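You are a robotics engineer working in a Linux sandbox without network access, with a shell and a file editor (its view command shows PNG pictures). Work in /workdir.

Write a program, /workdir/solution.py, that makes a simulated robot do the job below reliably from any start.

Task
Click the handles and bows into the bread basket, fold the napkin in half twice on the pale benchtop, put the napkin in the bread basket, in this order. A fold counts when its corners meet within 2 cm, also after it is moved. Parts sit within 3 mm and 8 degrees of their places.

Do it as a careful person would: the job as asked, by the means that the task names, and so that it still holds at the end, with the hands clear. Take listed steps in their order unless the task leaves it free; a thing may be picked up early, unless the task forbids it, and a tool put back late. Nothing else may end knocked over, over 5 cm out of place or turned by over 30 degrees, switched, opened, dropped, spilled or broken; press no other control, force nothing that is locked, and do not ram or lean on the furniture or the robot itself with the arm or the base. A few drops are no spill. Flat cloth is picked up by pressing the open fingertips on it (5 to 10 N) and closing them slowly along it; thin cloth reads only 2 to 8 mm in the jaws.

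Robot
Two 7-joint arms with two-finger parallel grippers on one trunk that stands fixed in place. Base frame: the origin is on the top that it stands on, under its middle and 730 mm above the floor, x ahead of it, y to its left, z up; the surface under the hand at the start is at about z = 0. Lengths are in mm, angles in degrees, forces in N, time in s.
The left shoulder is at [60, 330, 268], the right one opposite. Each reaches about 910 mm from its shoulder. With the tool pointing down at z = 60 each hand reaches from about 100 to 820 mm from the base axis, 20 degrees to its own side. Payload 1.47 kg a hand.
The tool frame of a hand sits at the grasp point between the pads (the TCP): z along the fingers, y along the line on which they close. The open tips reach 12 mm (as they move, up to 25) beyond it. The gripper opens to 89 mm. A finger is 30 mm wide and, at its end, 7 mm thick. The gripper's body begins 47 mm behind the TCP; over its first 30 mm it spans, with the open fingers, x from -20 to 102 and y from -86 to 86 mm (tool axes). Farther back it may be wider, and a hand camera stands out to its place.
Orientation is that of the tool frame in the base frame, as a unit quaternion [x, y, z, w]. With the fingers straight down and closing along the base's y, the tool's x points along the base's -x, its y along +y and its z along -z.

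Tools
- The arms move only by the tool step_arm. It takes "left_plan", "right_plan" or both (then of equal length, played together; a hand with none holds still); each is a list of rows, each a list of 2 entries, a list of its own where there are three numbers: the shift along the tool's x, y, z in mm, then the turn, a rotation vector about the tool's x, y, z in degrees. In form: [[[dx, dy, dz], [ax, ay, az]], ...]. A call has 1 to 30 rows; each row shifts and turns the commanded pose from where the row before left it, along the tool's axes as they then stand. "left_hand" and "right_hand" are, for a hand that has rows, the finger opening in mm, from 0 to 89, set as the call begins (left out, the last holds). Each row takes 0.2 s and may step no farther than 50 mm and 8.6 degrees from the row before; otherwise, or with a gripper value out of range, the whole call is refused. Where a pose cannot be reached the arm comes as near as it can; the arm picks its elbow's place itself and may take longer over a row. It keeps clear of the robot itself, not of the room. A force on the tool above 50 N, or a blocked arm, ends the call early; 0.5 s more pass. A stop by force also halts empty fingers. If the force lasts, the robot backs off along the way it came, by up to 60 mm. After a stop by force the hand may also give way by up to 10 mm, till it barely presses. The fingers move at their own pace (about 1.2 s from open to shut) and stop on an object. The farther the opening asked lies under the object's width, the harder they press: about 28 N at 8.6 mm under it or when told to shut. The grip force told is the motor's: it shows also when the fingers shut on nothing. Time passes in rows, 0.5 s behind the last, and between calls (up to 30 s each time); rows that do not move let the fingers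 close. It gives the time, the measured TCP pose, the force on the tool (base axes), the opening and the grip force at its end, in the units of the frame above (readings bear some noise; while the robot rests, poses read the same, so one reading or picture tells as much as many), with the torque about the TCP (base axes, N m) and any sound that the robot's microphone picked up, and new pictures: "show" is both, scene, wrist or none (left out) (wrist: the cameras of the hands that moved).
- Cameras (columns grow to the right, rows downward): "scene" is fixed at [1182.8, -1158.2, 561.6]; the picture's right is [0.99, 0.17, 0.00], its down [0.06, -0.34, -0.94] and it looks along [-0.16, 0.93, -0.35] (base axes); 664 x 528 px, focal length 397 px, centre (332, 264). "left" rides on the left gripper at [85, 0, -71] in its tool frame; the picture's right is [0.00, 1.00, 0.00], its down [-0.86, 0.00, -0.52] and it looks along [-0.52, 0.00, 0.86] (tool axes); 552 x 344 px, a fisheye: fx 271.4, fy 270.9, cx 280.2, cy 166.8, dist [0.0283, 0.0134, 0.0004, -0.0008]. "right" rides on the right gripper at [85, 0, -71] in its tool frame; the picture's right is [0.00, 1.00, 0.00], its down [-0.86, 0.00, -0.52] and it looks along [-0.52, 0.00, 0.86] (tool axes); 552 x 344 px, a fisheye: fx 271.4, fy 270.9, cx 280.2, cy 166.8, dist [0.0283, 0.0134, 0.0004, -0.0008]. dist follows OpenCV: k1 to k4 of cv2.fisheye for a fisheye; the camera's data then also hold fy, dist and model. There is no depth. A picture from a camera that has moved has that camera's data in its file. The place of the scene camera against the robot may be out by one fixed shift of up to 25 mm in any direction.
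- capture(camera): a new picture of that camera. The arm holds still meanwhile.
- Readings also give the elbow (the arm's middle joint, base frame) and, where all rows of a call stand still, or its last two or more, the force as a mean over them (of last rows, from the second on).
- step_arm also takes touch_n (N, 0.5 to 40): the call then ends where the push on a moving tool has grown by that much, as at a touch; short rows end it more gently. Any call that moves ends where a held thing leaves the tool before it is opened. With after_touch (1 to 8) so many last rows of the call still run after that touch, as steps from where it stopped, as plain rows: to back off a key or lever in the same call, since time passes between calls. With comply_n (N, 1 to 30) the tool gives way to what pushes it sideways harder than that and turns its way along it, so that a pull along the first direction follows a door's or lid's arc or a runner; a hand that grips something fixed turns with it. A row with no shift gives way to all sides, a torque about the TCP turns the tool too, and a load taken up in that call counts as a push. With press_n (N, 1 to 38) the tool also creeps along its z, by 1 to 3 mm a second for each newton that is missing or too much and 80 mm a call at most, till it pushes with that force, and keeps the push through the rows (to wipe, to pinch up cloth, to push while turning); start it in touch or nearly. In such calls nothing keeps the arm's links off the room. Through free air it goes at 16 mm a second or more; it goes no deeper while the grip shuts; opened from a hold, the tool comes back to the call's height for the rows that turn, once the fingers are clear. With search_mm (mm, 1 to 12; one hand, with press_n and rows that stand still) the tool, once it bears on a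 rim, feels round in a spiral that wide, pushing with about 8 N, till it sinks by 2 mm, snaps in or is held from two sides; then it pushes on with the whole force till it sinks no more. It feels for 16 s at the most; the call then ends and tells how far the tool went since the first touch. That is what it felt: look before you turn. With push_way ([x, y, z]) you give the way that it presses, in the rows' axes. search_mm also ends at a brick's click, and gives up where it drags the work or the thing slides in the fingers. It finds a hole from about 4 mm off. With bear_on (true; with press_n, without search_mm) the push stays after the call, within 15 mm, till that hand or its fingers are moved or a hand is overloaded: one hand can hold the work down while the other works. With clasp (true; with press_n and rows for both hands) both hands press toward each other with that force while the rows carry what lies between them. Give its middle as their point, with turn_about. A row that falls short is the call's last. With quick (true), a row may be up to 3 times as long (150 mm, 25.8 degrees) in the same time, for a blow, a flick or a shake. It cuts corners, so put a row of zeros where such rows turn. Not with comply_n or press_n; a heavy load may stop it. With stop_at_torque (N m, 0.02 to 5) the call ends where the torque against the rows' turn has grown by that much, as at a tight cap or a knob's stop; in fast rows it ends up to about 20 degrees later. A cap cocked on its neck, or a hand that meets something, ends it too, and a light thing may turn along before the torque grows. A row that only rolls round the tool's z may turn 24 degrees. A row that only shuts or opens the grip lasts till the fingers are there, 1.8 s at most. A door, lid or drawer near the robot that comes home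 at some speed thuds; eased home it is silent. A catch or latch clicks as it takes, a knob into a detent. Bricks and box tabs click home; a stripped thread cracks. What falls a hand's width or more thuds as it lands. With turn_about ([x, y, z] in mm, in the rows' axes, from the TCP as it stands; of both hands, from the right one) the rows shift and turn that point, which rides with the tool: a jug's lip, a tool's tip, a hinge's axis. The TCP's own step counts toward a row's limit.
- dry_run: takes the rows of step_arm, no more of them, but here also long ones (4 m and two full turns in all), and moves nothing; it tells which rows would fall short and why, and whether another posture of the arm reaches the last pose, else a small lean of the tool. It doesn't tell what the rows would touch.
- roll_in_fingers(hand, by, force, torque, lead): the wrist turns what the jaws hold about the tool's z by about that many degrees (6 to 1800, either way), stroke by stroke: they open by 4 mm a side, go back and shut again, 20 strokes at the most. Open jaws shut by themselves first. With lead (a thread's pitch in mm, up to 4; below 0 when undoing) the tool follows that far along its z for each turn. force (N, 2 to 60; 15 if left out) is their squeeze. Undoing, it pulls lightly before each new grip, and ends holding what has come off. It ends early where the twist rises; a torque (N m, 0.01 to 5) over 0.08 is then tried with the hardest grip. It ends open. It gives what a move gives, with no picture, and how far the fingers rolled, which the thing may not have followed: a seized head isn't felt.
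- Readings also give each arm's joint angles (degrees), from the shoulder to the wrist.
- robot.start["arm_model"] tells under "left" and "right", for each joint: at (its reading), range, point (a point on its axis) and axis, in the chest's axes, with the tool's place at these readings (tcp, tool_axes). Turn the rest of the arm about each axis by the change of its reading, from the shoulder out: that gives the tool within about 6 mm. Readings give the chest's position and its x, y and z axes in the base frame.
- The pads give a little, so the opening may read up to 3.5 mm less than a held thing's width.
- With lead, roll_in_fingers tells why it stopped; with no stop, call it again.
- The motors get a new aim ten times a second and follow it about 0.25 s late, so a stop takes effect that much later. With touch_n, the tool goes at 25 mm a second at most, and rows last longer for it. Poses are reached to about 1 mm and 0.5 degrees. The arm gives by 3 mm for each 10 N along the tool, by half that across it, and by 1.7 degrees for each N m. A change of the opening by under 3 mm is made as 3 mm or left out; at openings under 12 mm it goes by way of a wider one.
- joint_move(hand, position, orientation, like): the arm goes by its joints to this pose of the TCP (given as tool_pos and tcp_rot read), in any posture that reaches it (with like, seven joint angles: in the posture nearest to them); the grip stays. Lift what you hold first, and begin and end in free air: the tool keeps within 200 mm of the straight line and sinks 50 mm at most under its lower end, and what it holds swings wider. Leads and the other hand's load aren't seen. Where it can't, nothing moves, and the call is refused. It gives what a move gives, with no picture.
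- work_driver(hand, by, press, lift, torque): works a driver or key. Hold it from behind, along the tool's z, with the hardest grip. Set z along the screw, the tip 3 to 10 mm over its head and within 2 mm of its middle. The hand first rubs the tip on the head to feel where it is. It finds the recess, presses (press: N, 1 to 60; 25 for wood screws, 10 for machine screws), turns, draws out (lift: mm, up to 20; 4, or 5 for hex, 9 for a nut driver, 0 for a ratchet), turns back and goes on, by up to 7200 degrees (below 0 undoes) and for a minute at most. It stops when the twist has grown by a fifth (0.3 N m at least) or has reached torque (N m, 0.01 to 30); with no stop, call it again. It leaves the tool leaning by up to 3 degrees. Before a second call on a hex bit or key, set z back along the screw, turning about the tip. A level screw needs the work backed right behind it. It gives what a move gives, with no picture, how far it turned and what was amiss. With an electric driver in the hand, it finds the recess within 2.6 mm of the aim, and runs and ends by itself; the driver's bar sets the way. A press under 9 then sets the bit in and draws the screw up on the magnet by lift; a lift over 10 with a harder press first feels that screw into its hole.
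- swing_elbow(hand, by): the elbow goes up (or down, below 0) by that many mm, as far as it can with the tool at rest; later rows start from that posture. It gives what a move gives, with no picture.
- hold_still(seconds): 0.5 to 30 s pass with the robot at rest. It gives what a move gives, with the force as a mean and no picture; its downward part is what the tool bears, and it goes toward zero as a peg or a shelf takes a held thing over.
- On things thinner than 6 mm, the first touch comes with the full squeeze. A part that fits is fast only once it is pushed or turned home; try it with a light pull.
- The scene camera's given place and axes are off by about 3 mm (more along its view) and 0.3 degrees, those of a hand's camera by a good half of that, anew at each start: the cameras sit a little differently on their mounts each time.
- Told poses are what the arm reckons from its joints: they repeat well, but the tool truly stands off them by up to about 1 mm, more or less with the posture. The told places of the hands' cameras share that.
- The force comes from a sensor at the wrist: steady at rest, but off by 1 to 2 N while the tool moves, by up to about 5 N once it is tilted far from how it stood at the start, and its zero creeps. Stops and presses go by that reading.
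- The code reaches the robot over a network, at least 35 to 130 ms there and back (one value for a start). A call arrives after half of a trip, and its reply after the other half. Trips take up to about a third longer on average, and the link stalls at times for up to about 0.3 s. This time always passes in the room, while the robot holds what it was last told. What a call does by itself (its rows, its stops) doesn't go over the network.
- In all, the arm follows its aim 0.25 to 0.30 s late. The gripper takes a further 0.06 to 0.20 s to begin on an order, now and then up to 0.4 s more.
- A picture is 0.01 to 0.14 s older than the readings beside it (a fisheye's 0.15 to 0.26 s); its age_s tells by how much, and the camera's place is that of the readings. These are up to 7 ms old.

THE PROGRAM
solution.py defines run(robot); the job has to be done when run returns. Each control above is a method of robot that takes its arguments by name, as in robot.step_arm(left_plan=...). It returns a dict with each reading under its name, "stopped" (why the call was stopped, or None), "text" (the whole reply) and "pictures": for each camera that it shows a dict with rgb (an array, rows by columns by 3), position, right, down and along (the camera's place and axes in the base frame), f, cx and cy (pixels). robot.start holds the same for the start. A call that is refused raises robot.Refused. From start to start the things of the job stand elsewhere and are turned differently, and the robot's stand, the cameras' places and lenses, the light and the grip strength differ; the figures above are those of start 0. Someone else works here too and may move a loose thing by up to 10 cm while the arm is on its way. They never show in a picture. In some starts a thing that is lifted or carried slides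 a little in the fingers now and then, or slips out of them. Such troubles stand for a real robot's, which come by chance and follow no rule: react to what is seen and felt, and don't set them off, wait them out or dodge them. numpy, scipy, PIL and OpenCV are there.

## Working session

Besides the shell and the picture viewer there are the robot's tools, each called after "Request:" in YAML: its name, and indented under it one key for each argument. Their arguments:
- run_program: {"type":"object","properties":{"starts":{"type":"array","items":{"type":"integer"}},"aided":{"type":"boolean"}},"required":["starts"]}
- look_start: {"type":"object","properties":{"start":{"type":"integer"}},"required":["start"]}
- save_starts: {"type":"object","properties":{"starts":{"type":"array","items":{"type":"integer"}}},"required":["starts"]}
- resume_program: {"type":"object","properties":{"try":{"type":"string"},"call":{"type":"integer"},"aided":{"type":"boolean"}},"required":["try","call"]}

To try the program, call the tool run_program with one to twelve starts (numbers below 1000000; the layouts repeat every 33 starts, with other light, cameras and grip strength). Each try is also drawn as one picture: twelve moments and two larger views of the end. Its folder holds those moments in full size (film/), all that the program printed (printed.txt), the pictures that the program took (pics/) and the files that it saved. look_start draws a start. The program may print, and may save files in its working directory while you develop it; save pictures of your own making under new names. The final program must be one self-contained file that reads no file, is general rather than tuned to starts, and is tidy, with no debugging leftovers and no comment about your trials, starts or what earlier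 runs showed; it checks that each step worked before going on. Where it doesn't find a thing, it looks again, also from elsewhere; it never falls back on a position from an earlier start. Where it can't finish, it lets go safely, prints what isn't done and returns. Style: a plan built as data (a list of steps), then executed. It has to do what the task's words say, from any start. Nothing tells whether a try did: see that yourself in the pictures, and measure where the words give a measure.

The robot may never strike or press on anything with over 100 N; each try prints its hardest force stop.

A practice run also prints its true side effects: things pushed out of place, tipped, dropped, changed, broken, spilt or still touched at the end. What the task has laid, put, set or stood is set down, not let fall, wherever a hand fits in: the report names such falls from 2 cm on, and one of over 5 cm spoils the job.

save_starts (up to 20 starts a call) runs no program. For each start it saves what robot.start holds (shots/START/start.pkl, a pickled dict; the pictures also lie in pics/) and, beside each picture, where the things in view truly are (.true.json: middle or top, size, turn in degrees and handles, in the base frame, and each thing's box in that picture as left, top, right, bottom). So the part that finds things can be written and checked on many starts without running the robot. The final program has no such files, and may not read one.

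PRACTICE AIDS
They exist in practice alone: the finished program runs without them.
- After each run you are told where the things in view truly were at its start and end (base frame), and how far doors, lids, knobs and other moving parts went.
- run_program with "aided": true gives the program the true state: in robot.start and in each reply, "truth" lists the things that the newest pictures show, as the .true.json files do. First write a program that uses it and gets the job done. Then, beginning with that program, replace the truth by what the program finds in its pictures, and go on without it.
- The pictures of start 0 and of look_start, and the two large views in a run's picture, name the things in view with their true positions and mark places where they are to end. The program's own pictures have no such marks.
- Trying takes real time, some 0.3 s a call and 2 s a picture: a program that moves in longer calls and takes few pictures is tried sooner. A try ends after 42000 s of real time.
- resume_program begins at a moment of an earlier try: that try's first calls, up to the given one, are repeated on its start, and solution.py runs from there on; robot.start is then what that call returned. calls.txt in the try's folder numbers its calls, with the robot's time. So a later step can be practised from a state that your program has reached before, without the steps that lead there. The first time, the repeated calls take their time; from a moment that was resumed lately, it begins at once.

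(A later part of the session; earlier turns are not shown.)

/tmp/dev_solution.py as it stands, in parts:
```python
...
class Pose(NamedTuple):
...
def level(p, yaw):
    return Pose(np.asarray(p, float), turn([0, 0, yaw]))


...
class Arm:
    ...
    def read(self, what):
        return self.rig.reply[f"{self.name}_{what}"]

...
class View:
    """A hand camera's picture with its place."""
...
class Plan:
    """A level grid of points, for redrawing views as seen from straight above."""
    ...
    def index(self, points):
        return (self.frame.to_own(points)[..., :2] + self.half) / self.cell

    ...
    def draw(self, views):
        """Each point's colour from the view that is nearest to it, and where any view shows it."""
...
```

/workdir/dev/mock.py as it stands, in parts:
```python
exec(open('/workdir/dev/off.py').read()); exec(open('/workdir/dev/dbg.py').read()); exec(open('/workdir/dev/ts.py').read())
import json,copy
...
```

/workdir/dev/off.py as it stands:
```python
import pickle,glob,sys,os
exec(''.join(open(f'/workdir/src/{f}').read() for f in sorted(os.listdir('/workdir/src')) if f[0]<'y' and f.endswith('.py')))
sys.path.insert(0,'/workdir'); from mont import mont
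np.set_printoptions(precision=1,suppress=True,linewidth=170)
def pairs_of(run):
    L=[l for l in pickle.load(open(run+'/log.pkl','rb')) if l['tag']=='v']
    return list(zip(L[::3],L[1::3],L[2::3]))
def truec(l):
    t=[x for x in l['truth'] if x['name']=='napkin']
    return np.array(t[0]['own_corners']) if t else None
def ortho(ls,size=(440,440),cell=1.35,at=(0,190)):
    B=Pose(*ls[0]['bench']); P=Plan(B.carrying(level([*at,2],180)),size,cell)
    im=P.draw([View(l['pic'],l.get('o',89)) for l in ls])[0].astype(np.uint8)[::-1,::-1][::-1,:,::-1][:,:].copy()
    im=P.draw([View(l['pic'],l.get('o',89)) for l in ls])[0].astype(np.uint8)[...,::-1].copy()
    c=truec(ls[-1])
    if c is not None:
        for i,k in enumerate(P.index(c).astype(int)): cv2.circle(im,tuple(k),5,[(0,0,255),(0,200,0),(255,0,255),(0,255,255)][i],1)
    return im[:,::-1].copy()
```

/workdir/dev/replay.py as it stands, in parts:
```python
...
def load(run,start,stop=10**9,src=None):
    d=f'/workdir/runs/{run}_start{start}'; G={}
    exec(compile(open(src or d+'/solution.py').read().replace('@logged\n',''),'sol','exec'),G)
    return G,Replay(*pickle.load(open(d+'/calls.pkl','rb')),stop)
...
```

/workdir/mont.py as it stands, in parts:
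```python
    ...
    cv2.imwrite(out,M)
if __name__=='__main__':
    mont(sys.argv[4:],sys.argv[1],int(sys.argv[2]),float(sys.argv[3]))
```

```bash
cd /workdir; cat src/e_napsee.py; sed -n 1,200p src/d_view.py
```

```text
# ---------------------------------------------------------------- seeing the napkin

NAPKIN = 306              # its side
CHECKS = 32               # of its gingham, along a side
CHECK = NAPKIN / CHECKS


class Corner(NamedTuple):
    p: np.ndarray
    inward: float         # heading of the line that halves it
    parity: int           # neighbouring corners differ in it
    score: float


class Cloth:
    """The napkin's outline and corners, as some views show them."""

    def __init__(self, views, frame, size=(620, 620), cell=1.5):
        self.plan = plan = Plan(frame.lifted_to(2), size, cell)
        rgb, self.seen = plan.draw(views)
        blue = blur(log_ratio(rgb, 2, 0), 0.7)
        dots = np.where(plan.grow(self.seen, -4), blur(blue, 2.5 / cell) - blur(blue, 7 / cell), 0)
        lit = rgb.sum(-1) > 0.22 * np.median(rgb.sum(-1)[self.seen])
        dots = lit & (dots > 0.07) & (blue > np.median(blue[self.seen]) + 0.05) & (log_ratio(rgb, 2, 1) > -0.05)
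        dots &= ~plan.grow(log_ratio(rgb, 0, 1) > np.median(log_ratio(rgb, 0, 1)[self.seen]) + 0.3, 7)
        core = largest(plan.grow(plan.grow(plan.grow(dots, 14), -26), 12))
        if core.sum() * cell ** 2 < 6000:
            raise Setback("the napkin is not in view")
        ring = plan.grow(core, 45) & ~plan.grow(core, 20) & self.seen & lit
        bench, dark = np.median(blue[ring]), np.percentile(blue[core], 88)
        self.tone = np.where(self.seen & lit & plan.grow(core, 25), (blue - bench) / (dark - bench), 0).clip(0, 1.1)
        pale = np.percentile(self.tone[plan.grow(core, -5)], 12)
        mask = largest(plan.grow(plan.grow((self.tone > max(0.55 * pale, 0.07)) | core, -3), 3))
        self.mask = ndimage.binary_fill_holes(plan.grow(plan.grow(mask, 8), -8))
        contour = max(cv2.findContours(self.mask.astype(np.uint8), cv2.RETR_EXTERNAL, cv2.CHAIN_APPROX_NONE)[0], key=len)
        self.outline = plan.place(contour[:, 0])
        self.area = self.mask.sum() * cell ** 2
        self.cover = self.area / NAPKIN ** 2
        self.middle = plan.points[self.mask].mean(0)
        unseen = plan.grow(~np.pad(self.seen[1:-1, 1:-1], 1), 8)
        self.cut = self.outline[self.values(unseen, self.outline) > 0]      # where the views end before the napkin does

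    def values(self, image, points):
        column, row = np.moveaxis(self.plan.index(points), -1, 0)
        return ndimage.map_coordinates(image.astype(float), [row, column], order=1)

    def count_checks(self, start, end):
        """Points along the weave, and a count that goes up by one with each check and is whole on the lines between them."""
        along = np.arange(apart(start, end))
        band = level(start, heading(end - start)).to_base(np.dstack(np.broadcast_arrays(along[:, None], np.arange(-9, 10), 0)))
        tone = self.values(self.tone, band).mean(1)[5:-5]
        wave = (tone - ndimage.gaussian_filter1d(tone, CHECK)) * np.exp(-1j * np.pi * along[5:-5] / CHECK)
        phase = np.unwrap(np.angle(ndimage.gaussian_filter1d(wave, CHECK, mode="constant")))
        return band[:, 9], along / CHECK + np.pad(phase[7:-7], 12, mode="edge") / np.pi + 0.5

    def centre_line_end(self, corner, neighbour):
        """The point of the centre line, by the count of the checks, near the side that leaves a hem at this corner."""
        along = unit(neighbour.p - corner.p)
        depth = np.cross(UP, along) * np.sign(np.cross(along, way(corner.inward))[2])
        rim = self.outline[apart(self.outline, corner.p + NAPKIN / 2 * depth).argmin()]
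        start = corner.p + 22 * along
        points, count = self.count_checks(start, start + 190 * unit(at_height(rim - corner.p, 0)))
        return points[np.abs(count - round(count[0]) - CHECKS / 2).argmin()]

    def halfway(self, point, yaw):
        """The point on the line between checks that halves the napkin along a heading through a point."""
        line = point + np.outer(range(-200, 200), way(yaw))
        points, count = self.count_checks(*line[self.values(self.mask, line) > 0.5][[0, -1]])
        return points[np.abs(count - round(count[[0, -1]].mean())).argmin()]

    def tips(self):
        """The points of the outline that jut out."""
        reach = apart(self.outline, self.middle)
        return self.outline[reach == ndimage.maximum_filter1d(reach, 60, mode="wrap")]

    def rectangle(self, yaw):
        """The pose and size of the tightest rectangle round the napkin, with its x axis near a heading."""
        def extent(angle):
            own = level([0, 0, 0], angle).to_own(self.outline)[:, :2]
            return np.percentile(own, 4, 0), np.percentile(own, 96, 0)

        angle = min(yaw + np.arange(-45, 45, 0.5), key=lambda angle: np.subtract(*extent(angle)).prod())
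        low, high = extent(angle)
        return level(turn([0, 0, angle]) @ at_height((low + high) / 2, 0), angle), high - low

    def pinch_near(self, point):
        """A pinch near a point of the rim, with its ridge along the weave; where there is room, well clear of all hems."""
        for depth in (40, 22):
            inner = self.plan.points[self.plan.grow(self.mask, -depth)]
            if len(inner):
                p = inner[apart(inner, point).argmin()]
                if apart(p, point) < 1.7 * depth:
                    break
        down, across = np.gradient(blur(self.tone, 1))
        near = apart(self.plan.points, p) < 22
        weave = np.degrees(np.angle(((across + 1j * down)[near] ** 4).sum())) / 4 + heading(self.plan.frame.R[:, 0])
        rim = heading(self.outline[apart(self.outline, p).argmin()] - p) + 90
        return Pinch(at_height(p, 0), rim + wrap(weave - rim, 90))

    def corners(self):
        """The places where the outline and the checks look like a corner of the napkin, best first."""
        plan, reach = self.plan, round(30 / self.plan.cell)
        image = (np.sqrt(self.tone) * 0.5 + self.mask * 0.25 + self.tone * 0.25).astype(np.float32)
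        x, y = np.meshgrid(*[np.arange(-reach, reach + 1) * plan.cell] * 2)
        best, kind = np.zeros(image.shape, np.float32), np.zeros(image.shape + (2,), int)
        padded = np.pad(image, reach)
        for angle, phases in itertools.product(range(0, 360, 8), itertools.product((0, 1), (0, 1))):
            sides = [x * way(angle + a)[0] + y * way(angle + a)[1] for a in (-45, 45)]
            a, b = ((side // CHECK + phase + 1) % 2 for side, phase in zip(sides, phases))
            model = blur((0.5 + 0.1 * (a + b) + 0.3 * a * b) * (sides[0] > 0) * (sides[1] > 0), 1.6 / plan.cell)
            weight = np.exp(-(np.hypot(sides[0] - 6, sides[1] - 6) / 21) ** 4).astype(np.float32)
            weight /= weight.sum()
            model = model - (model * weight).sum()
            if phases == (0, 0):
                mean = cv2.matchTemplate(padded, weight, cv2.TM_CCORR)
                spread = np.sqrt(np.maximum(cv2.matchTemplate(padded ** 2, weight, cv2.TM_CCORR) - mean ** 2, 0.01))
            match = cv2.matchTemplate(padded, model * weight, cv2.TM_CCORR) / spread / np.sqrt((model ** 2 * weight).sum())
            kind[match > best] = angle, sum(phases) % 2
            best = np.maximum(best, match)
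        best[~plan.grow(plan.grow(self.seen, -10) & self.mask, 8)] = 0
        peaks = np.argwhere((best == ndimage.maximum_filter(best, 2 * reach + 1)) & (best > 0.7))
        found = [Corner(plan.points[r, c], heading(plan.frame.R[:, 0]) + kind[r, c, 0], kind[r, c, 1], best[r, c]) for r, c in peaks]
        return sorted(found, key=lambda corner: -corner.score)


def meeting(eyes, points):
    """The point nearest to the lines from some eyes through some points, and how far it misses them."""
    across = [np.eye(3) - np.outer(ray, ray) for ray in unit(np.array(points) - eyes)]
    p = np.linalg.solve(sum(across), sum(A @ eye for A, eye in zip(across, eyes)))
    return p, max(norm(A @ (p - eye)) for A, eye in zip(across, eyes))


def cloth_height(views, p):
    """How high the cloth lies at a place: there its checks agree best between the views."""
    patch = Plan(level(at_height(p, 0), 0), (28, 28), 1).points

    def likeness(z):
        images = [log_ratio(view.sample(patch + z * UP), 2, 0).ravel() for view in views if view.shows(patch + z * UP)]
        matches = [unit(a - a.mean()) @ unit(b - b.mean()) for a, b in itertools.combinations(images, 2)]
        return np.mean(matches or [-1])

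    return max(range(-4, 40), key=likeness)


def agreeing(views, frame, size=(620, 620)):
    """The corners that two or more views show at the same place; the cleanest and flattest first."""
    sightings, found = [], []
    for view in views:
        with contextlib.suppress(Setback):
            sightings += [(corner, view.eye.p) for corner in Cloth([view], frame, size).corners()]
    for first, _ in sorted(sightings, key=lambda sighting: -sighting[0].score):
        same = [(corner, eye) for corner, eye in sightings if corner.parity == first.parity
                and corner.score > first.score - 0.05 and abs(wrap(corner.inward - first.inward)) < 20 and apart(corner.p, first.p) < 18]
        if len(same) > 1 and all(apart(first.p, corner.p) > 25 for corner in found):
            corners, eyes = zip(*same)
            p, miss = meeting(np.array(eyes), [corner.p for corner in corners])
            inward = first.inward + np.mean([wrap(corner.inward - first.inward) for corner in corners])
            score = np.mean([corner.score for corner in corners]) - 0.004 * max(0, p[2] - 5)
            if miss < 4 and score > 0.9:
                bulk = cloth_height(views, p + 40 * way(inward))
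                found.append(Corner(at_height(p, 0), inward, first.parity, score - 0.003 * max(0, bulk - 9)))
    return sorted(found, key=lambda corner: -corner.score)


# ---------------------------------------------------------------- pictures

CAMERA = Pose(np.array([85, 0, -71]), np.array([[0, -0.857, -0.515], [1, 0, 0], [0, -0.515, 0.857]]))      # in the tool frame


class View:
    """A hand camera's picture with its place."""

    def __init__(self, picture, opening, mount=level([0, 0, 0], 0)):
        self.rgb = picture["rgb"].astype(np.float32)
        self.eye = Pose(np.array(picture["position"], float),
                        np.transpose([picture["right"], picture["down"], picture["along"]])).carrying(mount)
        self.focal = np.array([picture["f"], picture.get("fy", picture["f"])])
        self.centre = np.array([picture["cx"], picture["cy"]])
        self.dist = picture["dist"]
        self.tones = np.dstack([log_ratio(self.rgb, 1, 2), np.log(self.rgb.mean(-1) + 6)])      # warmth and brightness
        self.free = np.ones(self.rgb.shape[:2], np.float32)      # where the hand itself isn't in the way
        half, tip, tool = opening / 2, tip_depth(opening), self.eye.carrying(CAMERA.inverse())
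        finger = [(x, y, z) for x in (-16, 16) for y, z in ((half, tip), (half + 8, tip), (half, -40), (half + 20, -25))]
        knuckle = [(x, y, z) for x in (-22, 22) for y, z in ((half, -28), (half + 20, -30), (0, -50), (52 + opening / 3, -58), (0, -70))]
        for part, side in itertools.product((finger, knuckle), (1, -1)):
            self.hide(tool.to_base(np.multiply(part, [1, side, 1])))

    def hide(self, points):
        """Leaves out the part of the picture that some points span."""
        hull = cv2.convexHull(self.pixels(points).astype(np.int32))
        cv2.polylines(cv2.fillPoly(self.free, [hull], 0), [hull], True, 0, 10)

    def spread(self, angle):
        return 1 + sum(k * angle ** (2 * i + 2) for i, k in enumerate(self.dist))

    def pixels(self, points):
        own = self.eye.to_own(points)
        off = norm(own[..., :2]) + 1e-9
        angle = np.arctan2(off, own[..., 2])
        return self.centre + self.focal * own[..., :2] * (angle * self.spread(angle) / off)[..., None]

    def rays(self, pixels):
        flat = (np.asarray(pixels, float) - self.centre) / self.focal
        off = angle = norm(flat) + 1e-9
        for _ in range(6):
            angle = off / self.spread(angle)
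        own = np.concatenate([flat * (np.sin(angle) / off)[..., None], np.cos(angle)[..., None]], -1)
        return own @ self.eye.R.T

    def on_level(self, pixels, z):
        rays = self.rays(pixels)
        return self.eye.p + rays * ((z - self.eye.p[2]) / np.minimum(rays[..., 2:], -1e-3))

    def sample(self, points, image=None):
        """The picture's values at a grid of points; zero outside it."""
        at = self.pixels(points).astype(np.float32)
        return cv2.remap(self.rgb if image is None else image, at[..., 0], at[..., 1], cv2.INTER_LINEAR)

    def shows(self, points):
        return self.sample(points, self.free).min() > 0.9


class Plan:
    """A level grid of points, for redrawing views as seen from straight above."""

    def __init__(self, frame, size, cell):
        self.frame, self.cell = frame, cell
        self.half = np.array(size) / 2
        x, y = np.meshgrid(*(np.arange(-h, h + cell / 2, cell) for h in self.half))
        self.points = frame.to_base(np.dstack([x, y, 0 * x]))

    def place(self, column_row):
        flat = np.asarray(column_row, float) * self.cell - self.half
        return self.frame.to_base(np.concatenate([flat, 0 * flat[..., :1]], -1))

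    def index(self, points):
        return (self.frame.to_own(points)[..., :2] + self.half) / self.cell

    def disc(self, radius):
        size = 2 * round(radius / self.cell) + 1
        return cv2.getStructuringElement(cv2.MORPH_ELLIPSE, (size, size))

    def grow(self, mask, radius):
        change = cv2.dilate if radius > 0 else cv2.erode
        return change(mask.astype(np.uint8), self.disc(abs(radius))) > 0

    def draw(self, views):
        """Each point's colour from the view that is nearest to it, and where any view shows it."""
        rgb, best = np.zeros(self.points.shape, np.float32), np.full(self.points.shape[:2], np.inf)
        for view in views:
            far = np.where(view.sample(self.points, view.free) > 0.99, norm(self.points - view.eye.p), np.inf)
            rgb[far < best] = view.sample(self.points)[far < best]
            best = np.minimum(best, far)
        return rgb, np.isfinite(best)


def log_ratio(rgb, over, under):
    return np.log((rgb[..., over] + 6) / (rgb[..., under] + 6))


def blur(image, sigma):
    return cv2.GaussianBlur(np.asarray(image, np.float32), (0, 0), sigma)


def largest(mask):
    labels, count = ndimage.label(mask)
    return labels == 1 + np.argmax(np.bincount(labels.ravel(), minlength=2)[1:]) if count else mask
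```

```bash
cd /workdir; cat > /tmp/ck.py <<'E'
exec(open('/workdir/dev/off.py').read())
C=[]
for d in sorted(glob.glob('/workdir/runs/127_start*')):
    try: O=pickle.load(open(d+'/out.pkl','rb'))
    except Exception as e: print(d,e); continue
    for c in O.get('checks',[]): c['start']=d[-3:]; C.append(c)
pickle.dump(C,open('/workdir/checks127.pkl','wb'))
def tile(c,which,size=200,cell=0.62):
    ls=[l for l in c[which] if 'pic' in l]; T=[truec(l) for l in c['wide']+c['close'] if truec(l) is not None][-1]
    B=Pose(*ls[0]['bench']); cen=[t for l in c['wide'] for t in l['truth'] if t['name']=='napkin'][-1]['centre']
    P=Plan(level([*cen[:2],4 if c['name']=='FOLD2' else 9],c['yaw']),(size,size),cell)
    im=P.draw([View(l['pic'],l.get('o',89)) for l in ls])[0]; im=(im*200/np.percentile(im,95)).clip(0,255).astype(np.uint8)[...,::-1].copy()
    for i,k in enumerate(P.index(T).astype(int)): cv2.circle(im,tuple(k),4,[(0,0,255),(0,200,0),(255,0,255),(0,255,255)][i],1)
    im=im[::-1].copy(); cv2.putText(im,'%s %s %d'%(c['start'],c['name'],c['gap']),(4,14),0,.5,(0,0,255),1); return im
if __name__=='__main__':
    a=[];b=[]
    for i,c in enumerate(C):
        if c['name']=='BASKET': a.append(tile(C[i-1],'close')); b.append(tile(c,'close'))
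    z=np.zeros_like(a[0]); a.append(z); b.append(z)
    cv2.imwrite('/tmp/ck.png',np.vstack([np.hstack(a[:4]),np.hstack(b[:4]),np.hstack(a[4:]),np.hstack(b[4:])]))
E
python3 /tmp/ck.py; ls -la checks127.pkl
```

```text
-rw-r--r-- 1 agent agent 58343086 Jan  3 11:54 checks127.pkl
```

View /tmp/ck.png

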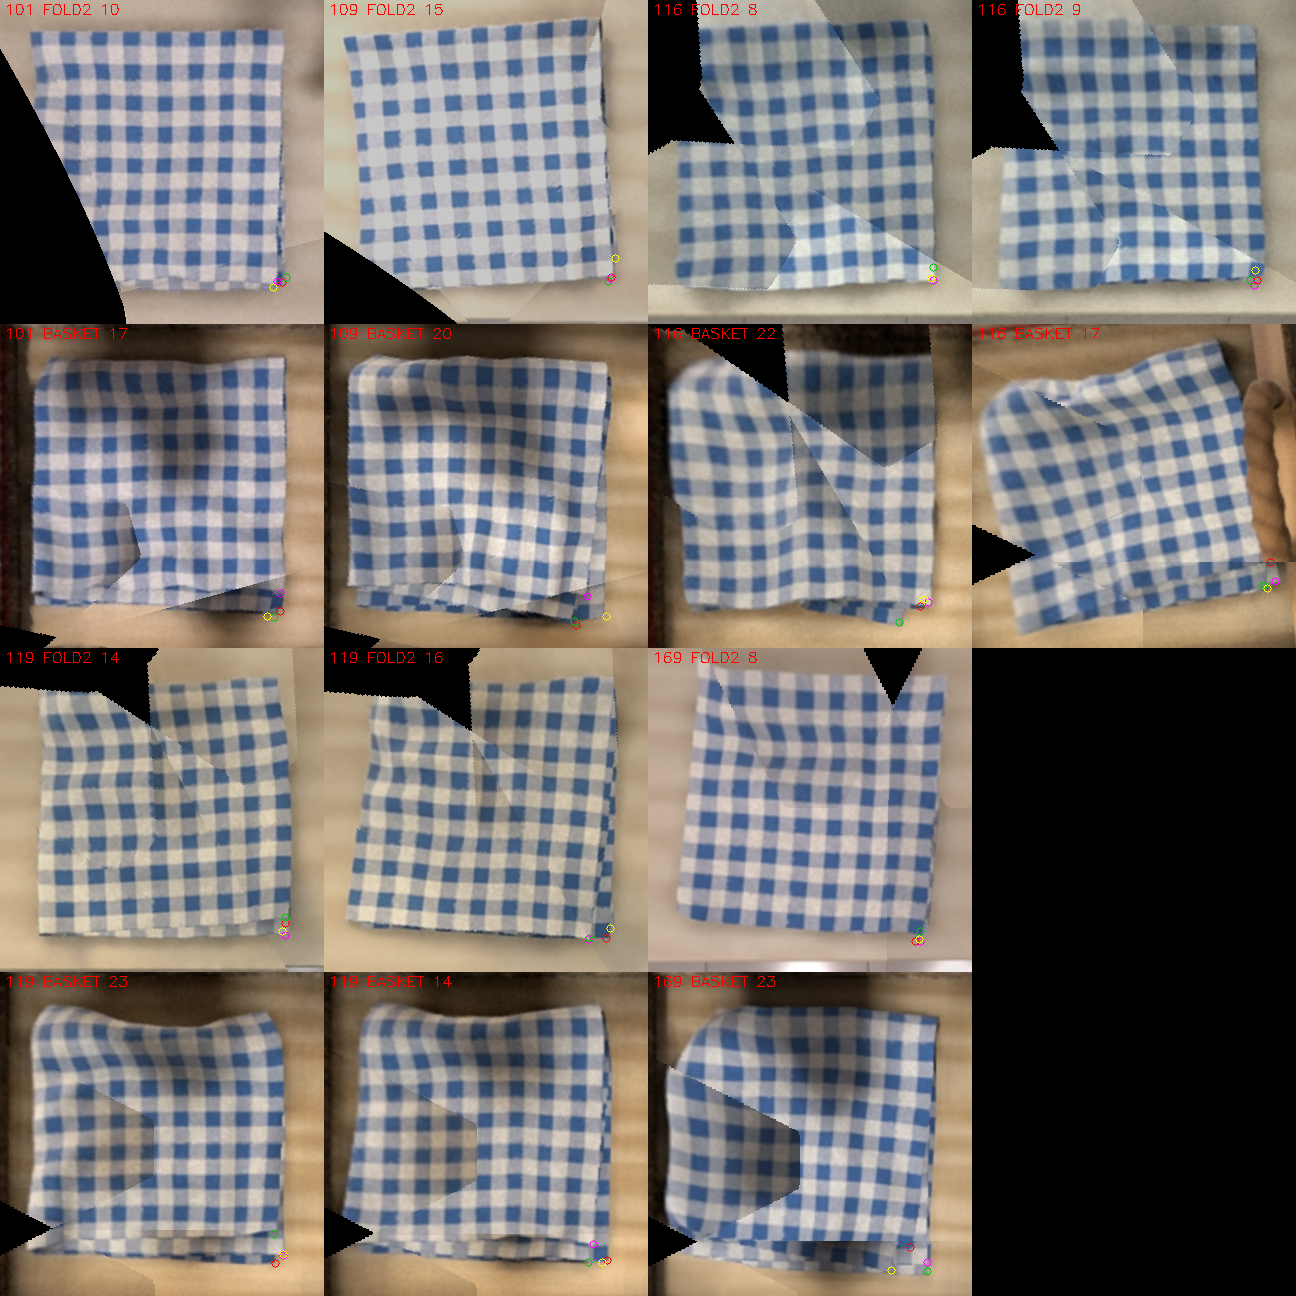

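```bash
cd /workdir; grep -h -E "pinch 58|BASKET" runs/127_start*/log.txt | cut -c1-160; cat dev/j1.py | cut -c1-260 | head -60; cat runs/108_*/log.txt runs/108_*/printed.txt 2>/dev/null | cut -c1-200 | head -20; cat dev/nlog.py | cut -c1-260
```

```text
   pinch 58 [('r', 'c2:150', '[11,159]', 6.1)]
  BASKET 17 True t1652 n171
   pinch 58 [('r', 'c3:144', '[24,157]', 9.1)]
  BASKET 20 True t1980 n216
   pinch 58 [('l', 'c1:145', '[-11,152]', 6.0)]
  BASKET 22 True t1188 n133
   pinch 58 [('l', 'c3:144', '[-3,150]', 5.2)]
  BASKET 17 True t1782 n197
   pinch 58 [('r', 'c1:147', '[0,155]', 3.5)]
  BASKET 23 True t1283 n139
   pinch 58 [('r', 'c1:151', '[-5,158]', 4.0)]
  BASKET 14 False t1820 n203
   pinch 58 [('r', 'c1:147', '[-14,152]', 3.6)]
  BASKET 23 True t1875 n208
def side_view(rig,tag,arm,target,dist=260):
    o=rig.other(arm); arm.stays=True
    best=[]
    for yaw in range(0,360,30):
        for slant in (60,75):
            R=pointing(yaw,slant-SIGHT); eye=target+dist*(np.cos(np.radians(slant))*UP-np.sin(np.radians(slant))*way(yaw)); P=Pose(eye-R@CAMERA.p,R)
            if room(P,0,rig.boxes)>20: best.append((o.strain(P),P))
    rig.swing_to(o,cheapest(best)[0][1]); arm.stays=False
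    cq(rig,tag,o)
def corner_hang(robot,s=25,inset=27,ang=0,w=58,flip=False,bench=(520,230,90)):
    rig,scene=rescene(robot,bench=bench); N=NapkinWork(scene); B=rig.bench
    scene.napkin_at=B.to_base([30,125,0]); N.look(330,in_a_row(-60,60)); sq,size=N.cloth.rectangle(scene.yaw+90); c=tc(rig)
    hem=np.sign(sq.to_own(c)[:,1].mean()); print('size',size,'hem',hem)
    p=sq.to_base([size[0]/2-inset,-hem*(size[1]/2-s),0]); pinch=Pinch(p,heading(sq.R[:,1])-hem*ang,w)
    out=heading(p-c.mean(0))
    def route(arm,pinch,pose):
        R=turn([0,0,wrap(scene.yaw+90+180*flip-out)])@pose.R
        for aside in (0,40,-40):
            yield abs(aside)/50,[pose.lifted_to(240)]+[Pose(B.to_base([aside,v,z]),R) for v,z in [(90,240),(-25,235),(-25,165),(50,150),(190,55),(225,36)]]
    arm,on=N.take_single([(0,pinch)],route); cq(rig,'pinched',arm)
    N.carry({arm:on[:1]},stride=15); rig.wait(arm,3); cq(rig,'lifted',arm)
    N.carry({arm:on[1:4]},stride=15); rig.wait(arm,3); cq(rig,'edge',arm)
    cv2.imwrite('z_scene.png',robot.capture(camera='scene')['pictures']['scene']['rgb'][...,::-1])
    N.carry({arm:on[4:]},stride=15); N.let_go([arm]); scene.napkin_at=B.to_base([0,130,0]); N.look(330,in_a_row(0)); cq(rig,'free',[a for a in rig.arms if not a.parked][0])
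def strip_truth(rig,arm):
    r=rig.robot.capture(camera=arm.name); t=find(r['truth'],'napkin')
    if not t: t=find(rig.robot.capture(camera='scene')['truth'],'napkin')
    if not t: t=find(rig.robot.capture(camera=rig.other(arm).name)['truth'],'napkin')
    rig.pic=r['pictures'][arm.name]; rig.truth=t
    return np.array(t[0]['own_corners'],float)
def strip_frame(rig,c,yaw):
    """x along the strip, y from hems to crease; origin at the hems' middle; order: indices of the -x pair and +x pair"""
    x=c@way(yaw); o=np.argsort(x); a,b=c[o[:2]].mean(0),c[o[2:]].mean(0)
    return level(at_height((a+b)/2,0),heading(b-a)),o
def pinch_trial(N,arm,c,stages,du,dv,F=7,lift=40,undo=True,tag=''):
    rig=N.rig; f,o=strip_frame(rig,c,N.scene.yaw); p=f.to_base([du,77+dv,0])
    pose=min(Pinch(p,heading(f.R[:,1]),stages[0][0]).poses(),key=lambda P: norm(turn_of(P.R.T@arm.pose.R)))
    def rel(k):
        q=f.to_own(k); return str(np.r_[q[o[1],:2]-q[o[0],:2],q[o[3],:2]-q[o[2],:2],q[o[2:],0].mean()-q[o[:2],0].mean()].round().astype(int).tolist()).replace(' ','')
    out=f'T{tag} {arm.name[0]} o{"".join(map(str,o))} z{(c[o,2]).round().astype(int).tolist()} {stages} du{du:.0f} dv{dv} {rel(c)}'.replace(', ',',')
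    rig.reach(arm,pose.shifted(15*UP),opening=stages[0][0]); rec=[c]
    for k,(w,to) in enumerate(stages):
        if k: rig.wait(arm,1,opening=w)
        rig.glide(arm,pose.lifted_to(tip_depth(w)-8),stride=5,touch_n=4); rig.wait(arm,3,press_n=F); rig.wait(arm,2,opening=to,press_n=F)
        rig.glide(arm,arm.pose.shifted(9*UP)); q=strip_truth(rig,arm); rec.append(q); out+=f' | {arm.opening} {rel(q)}'
    read=arm.opening
    if lift and 2.2<read<8:
        rig.glide(arm,arm.pose.shifted(lift*UP),stride=12); q=strip_truth(rig,arm); rec.append(q); out+=f' |L {rel(q)}'
        keep(rig,'lift',o=arm.opening,rec=rec,stages=stages,du=du,dv=dv,pose=tuple(pose),order=o)
    print(out)
    if undo:
        rig.glide(arm,pose.lifted_to(17),stride=8,touch_n=4); rig.wait(arm,2,press_n=F)
        for w in (25,45,62,76): rig.wait(arm,1,opening=w,press_n=F)
        rig.glide(arm,arm.pose.shifted(25*UP))
    return strip_truth(rig,arm)
def trials(robot,specs,bench=(520,230,90),**kw):
    rig,scene=rescene(robot,bench=bench); N=NapkinWork(scene); globals().update(QUIET=True)
    c=strip_truth(rig,rig.arms[0]); f,o=strip_frame(rig,c,scene.yaw); N.pinch=lambda *a: None
    arm,_=N.take_single([(0,Pinch(f.to_base([0,77,0]),heading(f.R[:,1]),44))],lambda a,p,P: [(0,[P.lifted_to(190)])])
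    for s in specs: c=pinch_trial(N,arm,c,*s,**kw)
size [174.  160.5] hem -1.0
  pinched  [[97,61,2],[78,64,3],[65,40,4],[87,60,4]] max 38 3.3 [-22. 175.  32.]
  lifted   [[68,140,79],[41,146,86],[34,147,62],[57,139,82]] max 39 3.3 [-23. 174. 239.]
  edge     [[34,-111,3],[25,-86,10],[21,-80,-14],[25,-103,7]] max 38 3.3 [ -1. -25. 165.]
  free     [[12,54,8],[6,74,2],[-18,58,4],[5,59,5]] max 31 0.0 [-15. 213. 276.]
def gaps(c):
    d=norm(c[:,None]-c); return d[np.triu_indices(4,1)].round().astype(int).tolist()
def wrapm(obj,name,after=None,before=None):
    f=getattr(obj,name)
    def g(*a,**k):
        if before: before(*a,**k)
        r=f(*a,**k)
        if after: after(r,*a,**k)
        return r
    setattr(obj,name,g)
def ints(x): return str(np.round(x).astype(int).tolist()).replace(' ','')
def napkin_log(N):
    rig=N.rig; G=globals()
    def tru():
        try: c=tc(rig); return f"t{rig.reply['t']:.0f} n{len(LOG)} "+ints(rig.bench.to_own(c))+' d'+ints(gaps(c))
        except IndexError: return 'not in truth'
    wrapm(N,'look',lambda r,*a: print('  NAP',tru(),'area %.2f'%(N.cloth.area/NAPKIN**2),'rect',ints(N.cloth.rectangle(N.scene.yaw)[1])))
    ag=G['agreeing']
    def lag(*a):
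        cs=ag(*a); print('   seen',[(which(rig,c.p),round(float(c.score),2)) for c in cs],(h:=front_hem(N.cloth,cs,N.scene.yaw)) and (round(apart(h[0].p,h[1].p)),bool(is_neat(h)),bool(flat_behind(N.cloth,h)))); return cs
    G['agreeing']=lag
    wrapm(N,'gather',lambda r,g,w,push=7: print('   pinch',w,[(a.name[0],which(rig,p.p),ints(rig.bench.to_own(p.p)[:2]),a.opening) for a,p in g.items()]))
    wrapm(N,'take_pair',lambda h,*k,**kw: print('   pair span %.0f'%h.span,list(h.facings.values()),[a.opening for a in rig.arms]))
    wrapm(N,'hang',lambda *k: print('   hung span %.0f'%apart(N.left.pose.p,N.right.pose.p),[a.opening for a in rig.arms],'t%.0f'%rig.reply['t']))
    for nm in('draw_out','draw_aside','dangle','hang_by_hem','hang_by_pair','hang_on','put_down','peel','hang_by_side','smooth'): wrapm(N,nm,lambda *k,nm=nm: print('   ==',nm))
    wrapm(N,'draw_taut',lambda h,h0,*k,**kw: print('   taut %.0f>%.0f'%(h0.span,h.span),[a.opening for a in rig.arms]))
    wrapm(N,'let_go',None,lambda arms,*k,**kw: print('   let go',[(a.name[0],a.opening,round(tilt(-a.pose.R[:,2]))) for a in arms]))
    def snap(tag,arm):
        rig.see(arm); print('   '+tag,tru())
    def lay(paths,pause):
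        N.carry({arm: path[:pause] for arm, path in paths.items()}, stride=15)
        rig.play({arm: [STILL] * 3 for arm in paths}); snap('hanging',list(paths)[0])
        N.carry({arm: path[pause:] for arm, path in paths.items()}, stride=15); snap('landed',list(paths)[0])
        N.let_go(list(paths))
    N.lay=lay
class TimeUp(Exception): pass
def limit(rig,t):
    call=rig.call
    def c(control,**a):
        if rig.reply['t']>t: raise TimeUp()
        return call(control,**a)
    rig.call=c
def lead(N):
    def both(grips):
        rig=N.rig; A,B=sorted(grips,key=lambda a:rig.bench.to_own(grips[a].p)[1])
        N.gather(grips,40,to=14)
        rig.play({B:[STILL]*4},press_n=7); rig.wait(B,1,opening=0,press_n=7); rig.glide(B,grips[B].lifted_to(44),stride=8)
        N.gather({A:grips[A]},44); print('   lead',B.opening)
    N.pinch_both_layers=both
def lenient(step):
    def check():
        try: step.check()
        except Setback as e:
            print('  check:',e)
            if 'measures' in str(e) and step.goal.endswith('half') and max(N_.cloth.rectangle(N_.scene.yaw)[1]-[340,195])>0: raise
    return step._replace(check=check)
```

```bash
cd /workdir; for r in 108 109 111 112 113 114 115 120 122 123 124; do for d in runs/${r}_*; do echo $d $(stat -c %y $d/solution.py | cut -c6-16) $(stat -c %y $d/log.txt | cut -c6-16) $(tail -1 $d/calls.txt | cut -c1-60); done; done; grep -n "def tip_depth" -A6 src/*.py; grep -n "def play" -A32 src/c_arm.py | cut -c1-200; grep -n "def glide_all" -A28 src/c_arm.py | cut -c1-200
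```

```text
runs/108_start17 01-02 07:12 169 300.9 s capture
runs/109_start17 01-02 07:48 226 339.8 s capture
runs/111_start17 01-02 08:54 145 257.3 s capture
runs/112_start17 01-02 08:58 136 245.4 s capture
runs/113_start17 01-02 09:00 130 235.7 s capture
runs/114_start17 01-02 09:08 214 372.1 s step_arm
runs/115_start17 01-02 10:55 185 324.0 s capture
runs/120_start4 01-03 03:31 25 29.7 s step_arm
runs/122_start155 01-03 08:04 01-03 08:14 371 566.3 s capture
runs/123_start125 01-03 08:14 01-03 08:24 403 593.9 s capture
runs/124_start136 01-03 08:27 01-03 08:29 139 188.9 s capture
src/c_arm.py:42:def tip_depth(opening):
src/c_arm.py-43-    """How far the fingertips reach beyond the TCP."""
src/c_arm.py-44-    return float(np.interp(opening, [0, 15, 30, 45, 55, 70, 89], [24.6, 25.4, 25, 23.7, 22.1, 18.9, 12.6]))
src/c_arm.py-45-
src/c_arm.py-46-
src/c_arm.py-47-@functools.cache
src/c_arm.py-48-def hand_points(opening):
257:    def play(self, plans, opening=None, **options):
258-        """Runs rows; tells why they were stopped, if they were."""
259-        for first in range(0, max(map(len, plans.values())), 30):
260-            args = {f"{arm.name}_plan": rows[first:first + 30] for arm, rows in plans.items()}
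261-            if opening is not None:
262-                args.update({f"{arm.name}_hand": float(opening) for arm in plans})
263-            for arm in plans:
264-                arm.parked = False
265-            if self.call("step_arm", **args, **options)["stopped"]:
266-                break
267-        return self.reply["stopped"]
268-
269-    def glide_all(self, paths, stride=35, swing=8, **options):
270-        plans = self.rows(paths, stride, swing)
271-        return self.play({arm: rows + [STILL] for arm, rows in plans.items()}, **options)
272-
273-    def glide(self, arm, *poses, **options):
274-        return self.glide_all({arm: poses}, **options)
275-
276-    def reach(self, arm, *poses, **options):
277-        """Glides through free air and makes sure that the tool arrives."""
278-        stopped = self.glide(arm, *poses, **options)
279-        if not stopped and norm(arm.pose.p - poses[-1].p) > 1.2:
280-            stopped = self.glide(arm, poses[-1])
281-        if stopped or norm(arm.pose.p - poses[-1].p) > 5:
282-            raise Setback(f"the {arm.name} hand did not get to its place: {stopped or 'out of reach'}")
283-
284-    def wait(self, arm, rows=1, **options):
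285-        return self.play({arm: [STILL] * rows}, **options)
286-
287-    def can_glide(self, paths):
288-        plans = self.rows(paths, 4000, 360)
289-        text = self.robot.dry_run(**{f"{arm.name}_plan": rows for arm, rows in plans.items()})["text"]
269:    def glide_all(self, paths, stride=35, swing=8, **options):
270-        plans = self.rows(paths, stride, swing)
271-        return self.play({arm: rows + [STILL] for arm, rows in plans.items()}, **options)
272-
273-    def glide(self, arm, *poses, **options):
274-        return self.glide_all({arm: poses}, **options)
275-
276-    def reach(self, arm, *poses, **options):
277-        """Glides through free air and makes sure that the tool arrives."""
278-        stopped = self.glide(arm, *poses, **options)
279-        if not stopped and norm(arm.pose.p - poses[-1].p) > 1.2:
280-            stopped = self.glide(arm, poses[-1])
281-        if stopped or norm(arm.pose.p - poses[-1].p) > 5:
282-            raise Setback(f"the {arm.name} hand did not get to its place: {stopped or 'out of reach'}")
283-
284-    def wait(self, arm, rows=1, **options):
285-        return self.play({arm: [STILL] * rows}, **options)
286-
287-    def can_glide(self, paths):
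288-        plans = self.rows(paths, 4000, 360)
289-        text = self.robot.dry_run(**{f"{arm.name}_plan": rows for arm, rows in plans.items()})["text"]
290-        return "fall short" not in text
291-
292-    def rise(self, arm):
293-        """Takes the hand straight up, clear of all that stands on the bench."""
294-        if arm.pose.p[2] < LOW_TRAVEL_Z - 5:
295-            self.glide(arm, arm.above(arm.pose))
296-
297-    def swing_to(self, arm, pose, *onward):stat: cannot statx 'runs/108_start17/log.txt': No such file or directory
stat: cannot statx 'runs/109_start17/log.txt': No such file or directory
stat: cannot statx 'runs/111_start17/log.txt': No such file or directory
stat: cannot statx 'runs/112_start17/log.txt': No such file or directory
stat: cannot statx 'runs/113_start17/log.txt': No such file or directory
stat: cannot statx 'runs/114_start17/log.txt': No such file or directory
stat: cannot statx 'runs/115_start17/log.txt': No such file or directory
stat: cannot statx 'runs/120_start4/log.txt': No such file or directory
```

```bash
cd /workdir; grep -h -A4 -E "pinch 58" runs/127_start*/log.txt | grep -v "^--" | cut -c1-110; echo; for r in 116 117 118 119 121; do grep -h -B1 -A4 -E "pinch 58" runs/${r}_start*/log.txt runs/${r}_start*/printed.txt 2>/dev/null | grep -v -E "^--|let go" | cut -c1-90 | head -40; done
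```

```text
   pinch 58 [('r', 'c2:150', '[11,159]', 6.1)]
   hanging t1627 n164 [[362,59,5],[368,79,7],[368,45,22],[359,59,7]] d[22,23,3,38,22,22]
   landed t1632 n165 [[366,159,7],[363,154,6],[367,169,8],[358,155,7]] d[5,11,9,15,5,17]
   let go [('r', 6.1, 0)]
  NAP t1647 n169 [[367,158,6],[363,154,6],[367,169,8],[358,155,7]] d[5,11,9,15,5,17] area 0.27 rect [162,158]
   pinch 58 [('r', 'c3:144', '[24,157]', 9.1)]
   hanging t1955 n209 [[341,57,1],[346,56,2],[353,35,9],[366,83,1]] d[6,26,36,23,33,50]
   landed t1960 n210 [[358,143,10],[357,145,12],[366,162,9],[377,148,8]] d[4,21,20,19,21,18]
   let go [('r', 9.1, 0)]
  NAP t1976 n214 [[359,142,10],[358,145,12],[366,160,9],[377,148,8]] d[4,20,19,18,20,17] area 0.28 rect [165,1
   pinch 58 [('l', 'c1:145', '[-11,152]', 6.0)]
   hanging t1163 n126 [[347,64,6],[337,92,1],[365,48,18],[359,53,14]] d[30,26,18,54,46,9]
   landed t1167 n127 [[357,166,6],[344,157,6],[362,168,8],[359,170,6]] d[16,6,4,22,21,4]
   let go [('l', 6.0, 0)]
  NAP t1184 n131 [[357,166,6],[344,157,6],[362,168,8],[359,170,6]] d[16,6,4,22,21,4] area 0.27 rect [164,159]
   pinch 58 [('l', 'c3:144', '[-3,150]', 5.2)]
   hanging t1757 n190 [[499,69,25],[492,77,12],[497,80,9],[490,82,6]] d[17,20,25,7,8,8]
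   landed t1762 n191 [[489,195,11],[485,180,8],[492,182,6],[487,178,6]] d[16,14,18,8,3,6]
   let go [('l', 5.2, 0)]
  NAP t1778 n195 [[489,194,11],[485,180,8],[492,182,6],[487,178,6]] d[15,13,17,8,3,6] area 0.26 rect [163,157]
   pinch 58 [('r', 'c1:147', '[0,155]', 3.5)]
   hanging t1258 n132 [[356,73,1],[365,32,26],[372,52,10],[367,53,7]] d[49,28,24,27,28,6]
   landed t1263 n133 [[368,148,6],[368,165,20],[374,152,10],[374,153,7]] d[22,8,8,17,19,3]
   let go [('r', 3.5, 0)]
  NAP t1278 n137 [[369,147,6],[368,165,21],[374,152,10],[374,153,7]] d[23,8,8,18,19,3] area 0.26 rect [163,157
   pinch 58 [('r', 'c1:151', '[-5,158]', 4.0)]
   hanging t1797 n196 [[369,46,8],[361,38,9],[360,37,21],[363,50,4]] d[11,18,8,12,13,22]
   landed t1802 n197 [[375,150,7],[363,149,13],[366,160,11],[372,149,6]] d[13,14,3,12,11,13]
   let go [('r', 4.0, 0)]
  NAP t1816 n201 [[375,150,7],[363,149,13],[366,160,11],[372,149,6]] d[13,14,3,12,11,13] area 0.27 rect [169,1
   pinch 58 [('r', 'c1:147', '[-14,152]', 3.6)]
   hanging t1853 n201 [[347,50,11],[356,70,1],[339,75,1],[331,51,1]] d[24,28,19,18,31,25]
   landed t1858 n202 [[357,162,15],[367,146,8],[366,152,8],[345,147,9]] d[20,15,20,6,22,22]
   let go [('r', 3.6, 0)]
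  NAP t1870 n206 [[357,161,14],[367,146,8],[367,152,8],[345,147,9]] d[19,15,19,6,22,23] area 0.28 rect [168,16

  NAP t343 n36 [[-74,97,1],[5,25,1],[-33,53,1],[-25,131,3]] d[107,60,60,48,111,79] area 0.
   pinch 58 [('r', 'c3:132', '[107,130]', 2.7)]
   hanging t366 n37 [[362,43,1],[393,94,39],[380,34,21],[310,47,14]] d[71,28,53,64,99,71]
   landed t371 n38 [[366,123,6],[413,203,6],[382,164,10],[309,160,7]] d[92,44,68,50,112,74
  NAP t386 n42 [[366,123,6],[413,203,6],[382,162,9],[309,160,7]] d[93,42,68,52,113,74] are
  NAP t737 n66 [[-21,30,1],[-25,32,4],[-28,32,17],[-21,27,11]] d[5,17,10,13,9,10] area 0.2
   pinch 58 [('r', 'c0:143', '[98,110]', 4.9)]
   hanging t762 n67 [[361,61,1],[359,48,5],[367,37,16],[365,36,20]] d[14,29,31,17,20,5]
   landed t767 n68 [[369,152,6],[371,155,10],[372,160,21],[374,167,13]] d[6,17,17,12,12,10
  NAP t781 n72 [[369,152,6],[372,155,10],[372,160,21],[374,167,12]] d[6,17,17,12,12,11] ar
  NAP t404 n40 [[-42,29,2],[-12,7,1],[-13,5,2],[-14,20,1]] d[37,37,30,2,14,15] area 0.29 r
   pinch 58 [('r', 'c3:140', '[95,108]', 9.3)]
   hanging t426 n41 [[348,47,1],[381,43,24],[386,45,26],[340,65,1]] d[41,45,19,5,52,55]
   landed t430 n42 [[366,154,7],[392,178,6],[393,177,6],[356,152,6]] d[36,36,10,2,45,45]
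  NAP t446 n46 [[367,154,7],[392,178,6],[393,177,6],[357,153,6]] d[35,35,10,2,44,44] area 
  NAP t376 n37 [[-35,113,1],[-25,115,1],[-3,27,2],[22,38,12]] d[10,92,96,91,91,29] area 0.
   pinch 58 [('r', 'c3:121', '[95,134]', 3.2)]
   hanging t402 n38 [[294,69,6],[332,72,1],[361,113,47],[357,14,11]] d[39,91,84,68,64,105]
   landed t407 n39 [[320,138,14],[343,133,10],[344,161,18],[359,147,25]] d[24,34,41,29,26,
  NAP t422 n43 [[320,137,13],[342,133,8],[344,159,18],[360,145,22]] d[22,32,41,28,26,21] a
  NAP t404 n37 [[-63,39,3],[-60,39,2],[-55,35,1],[-64,37,4]] d[3,9,2,6,5,10] area 0.28 rec
   pinch 58 [('l', 'c2:145', '[65,116]', 4.7)]
   hanging t430 n38 [[360,36,22],[358,37,20],[365,51,17],[361,8,31]] d[3,17,29,16,31,45]
   landed t435 n39 [[376,168,8],[370,166,8],[373,165,6],[375,167,11]] d[6,5,3,4,6,6]
  NAP t452 n43 [[376,167,8],[370,165,8],[373,164,6],[376,166,11]] d[6,5,3,4,7,6] area 0.26
  NAP t1196 n136 [[79,22,1],[88,39,3],[81,37,1],[61,24,1]] d[19,15,18,8,31,24] area 0.28 r
   pinch 58 [('r', 'c3:136', '[-56,95]', 7.6)]
   hanging t1224 n137 [[246,54,16],[267,57,2],[271,59,1],[308,78,47]] d[25,30,73,5,64,62]
   landed t1229 n138 [[241,167,6],[262,151,8],[263,149,6],[281,153,6]] d[26,28,42,3,19,18]
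  NAP t1245 n142 [[241,168,6],[262,151,8],[263,149,6],[281,153,6]] d[27,29,43,3,19,18] are
  NAP t1103 n124 [[-6,10,1],[1,27,6],[-17,11,1],[-12,8,6]] d[19,11,8,25,23,8] area 0.28 re
   pinch 58 [('r', 'c1:127', '[110,93]', 6.0)]
   hanging t1129 n125 [[365,73,1],[347,57,12],[363,57,6],[345,44,16]] d[26,17,38,17,14,24]
   landed t1133 n126 [[370,150,6],[356,165,11],[366,152,9],[343,154,14]] d[21,5,28,17,17,2
  NAP t1148 n130 [[370,150,6],[356,165,10],[366,151,9],[344,153,14]] d[21,5,27,17,17,23] a
  NAP t1829 n200 [[-30,20,1],[-33,24,1],[-63,21,1],[-66,21,5]] d[5,33,36,30,33,5] area 0.2
   pinch 58 [('r', 'c1:117', '[59,96]', 8.1)]
   hanging t1854 n201 [[374,58,24],[378,55,27],[373,52,28],[368,37,24]] d[6,7,22,6,21,16]
   landed t1859 n202 [[371,169,6],[374,170,6],[371,169,7],[365,166,11]] d[3,1,8,3,11,8]
  NAP t1873 n206 [[371,169,6],[374,170,6],[371,168,7],[366,165,11]] d[3,1,8,4,11,7] area 0
  NAP t2266 n219 [[82,22,2],[82,21,2],[82,24,1],[82,26,1]] d[1,2,4,3,4,1] area 0.28 rect [
   pinch 58 [('r', 'c3:147', '[5,151]', 10.5)]
   hanging t2289 n220 [[381,48,33],[375,55,28],[366,59,13],[364,62,8]] d[10,27,33,18,24,6]
   landed t2293 n221 [[378,176,6],[376,177,6],[367,165,7],[366,162,6]] d[2,15,18,14,17,4]
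  NAP t2306 n225 [[377,175,6],[376,177,6],[367,165,7],[366,162,6]] d[2,14,17,14,17,4] area
```

```bash
cd /workdir; awk '$2>1098 && $2<1172' runs/127_start116/calls.txt | tr '\n' ';' | cut -c1-2500; echo; grep -n "def resumed" -A14 dev/dbg.py dev/ts.py | cut -c1-260; grep -n "def tc" -A6 dev/*.py | head -12 | cut -c1-260; grep -n "def logged" -A22 dev/dbg.py | cut -c1-220; cat mk.sh | cut -c1-250
```

```text
676 1100.9 s joint_move;677 1104.9 s joint_move;678 1105.9 s step_arm;679 1105.9 s capture;680 1107.7 s step_arm;681 1107.7 s capture;682 1109.4 s joint_move;683 1110.5 s step_arm;684 1110.6 s capture;685 1112.0 s step_arm;686 1112.0 s capture;687 1113.7 s step_arm;688 1117.5 s joint_move;689 1120.3 s joint_move;690 1121.3 s step_arm;691 1121.3 s capture;692 1123.5 s step_arm;693 1124.4 s step_arm;694 1124.5 s capture;695 1128.3 s joint_move;696 1132.2 s joint_move;697 1133.9 s step_arm;698 1134.9 s step_arm;699 1134.9 s capture;700 1136.5 s step_arm;701 1136.6 s capture;702 1140.2 s joint_move;703 1143.3 s joint_move;704 1143.3 s dry_run;705 1144.9 s step_arm;706 1145.7 s step_arm;707 1148.1 s step_arm;708 1149.4 s step_arm;709 1151.6 s step_arm;710 1152.6 s step_arm;711 1159.2 s step_arm;712 1161.5 s step_arm;713 1162.7 s step_arm;714 1162.7 s capture;715 1167.1 s step_arm;716 1167.2 s capture;717 1168.8 s step_arm;718 1170.3 s step_arm;

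dev/dbg.py:32:def resumed(robot,bench=None):
dev/dbg.py-33-    robot.start.setdefault('arm_model',MODEL)
dev/dbg.py-34-    if 'left_tool_pos' not in robot.start:
dev/dbg.py-35-        r=robot.hold_still(seconds=0.5); r.pop('pictures',None); robot.start.update(r)
dev/dbg.py-36-    rig=Rig(robot)
dev/dbg.py-37-    T=sum([robot.capture(camera=c)['truth'] for c in ('scene','left','right')],[]) if bench is None else None
dev/dbg.py-38-    rig.bench=true_bench(T) if bench is None else level(level(bench[:2]+[0],bench[2]).to_base([0,-400,0]),bench[2])
dev/dbg.py-39-    return rig
dev/dbg.py-40-LOG=[]
dev/dbg.py-41-def hook(rig):
dev/dbg.py-42-    cap=rig.robot.capture
dev/dbg.py-43-    def see(arm):
dev/dbg.py-44-        r=cap(camera=arm.name); rig.truth=r.get('truth'); rig.pic=r['pictures'][arm.name]; return View(rig.pic)
dev/dbg.py-45-    rig.see=see
dev/dbg.py-46-def keep(rig,tag,**kw):
dev/dbg.py:48:def tc(rig,tag=None):
dev/dbg.py-49-    t=find(rig.truth,'napkin')[0]; c=np.array(t['own_corners'])
dev/dbg.py-50-    if tag: print('  NAP',tag,rig.bench.to_own(c).round().astype(int).tolist(),t['lies_open'],'top',t['top_z'],'sides',norm(c-np.roll(c,-1,0)).round().astype(int).tolist())
dev/dbg.py-51-    return c
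dev/dbg.py-52-_call=Rig.call; QUIET=False
dev/dbg.py-53-def _loud(self,control,**a):
dev/dbg.py-54-    r=_call(self,control,**a)
#!/bin/bash
# dev build: /tmp/dev_solution.py = flat (for mocks); solution.py = real program + dev code that runs only when aided/resumed (or FORCE=1)
cd /workdir; cat src/[a-y]_*.py "$@" > solution.py; python3 -m py_compile solution.py
python3 dev/undef.py | grep -v -E "UNDEFINED N_|DUPLICATE (BENCH_EDGES|LOOP)|SHADOWED"; cp solution.py /tmp/dev_solution.py
python3 - "$@" <<'P'
import sys,glob,os
real=''.join(open(f).read() for f in sorted(glob.glob('src/*.py')))
dev=''.join(open(f).read() for f in sys.argv[1:])
if dev: real+=f'''

DEV={dev!r}
plain_run=run
def run(robot):
    if {not os.environ.get("FORCE")} and "truth" not in robot.start and robot.start.get("t",1)<0.5: return plain_run(robot)
    exec(compile(DEV,"dev","exec"),globals()); return globals()["run"](robot)
'''
open('solution.py','w').write(real)
P
python3 -m py_compile solution.py
```

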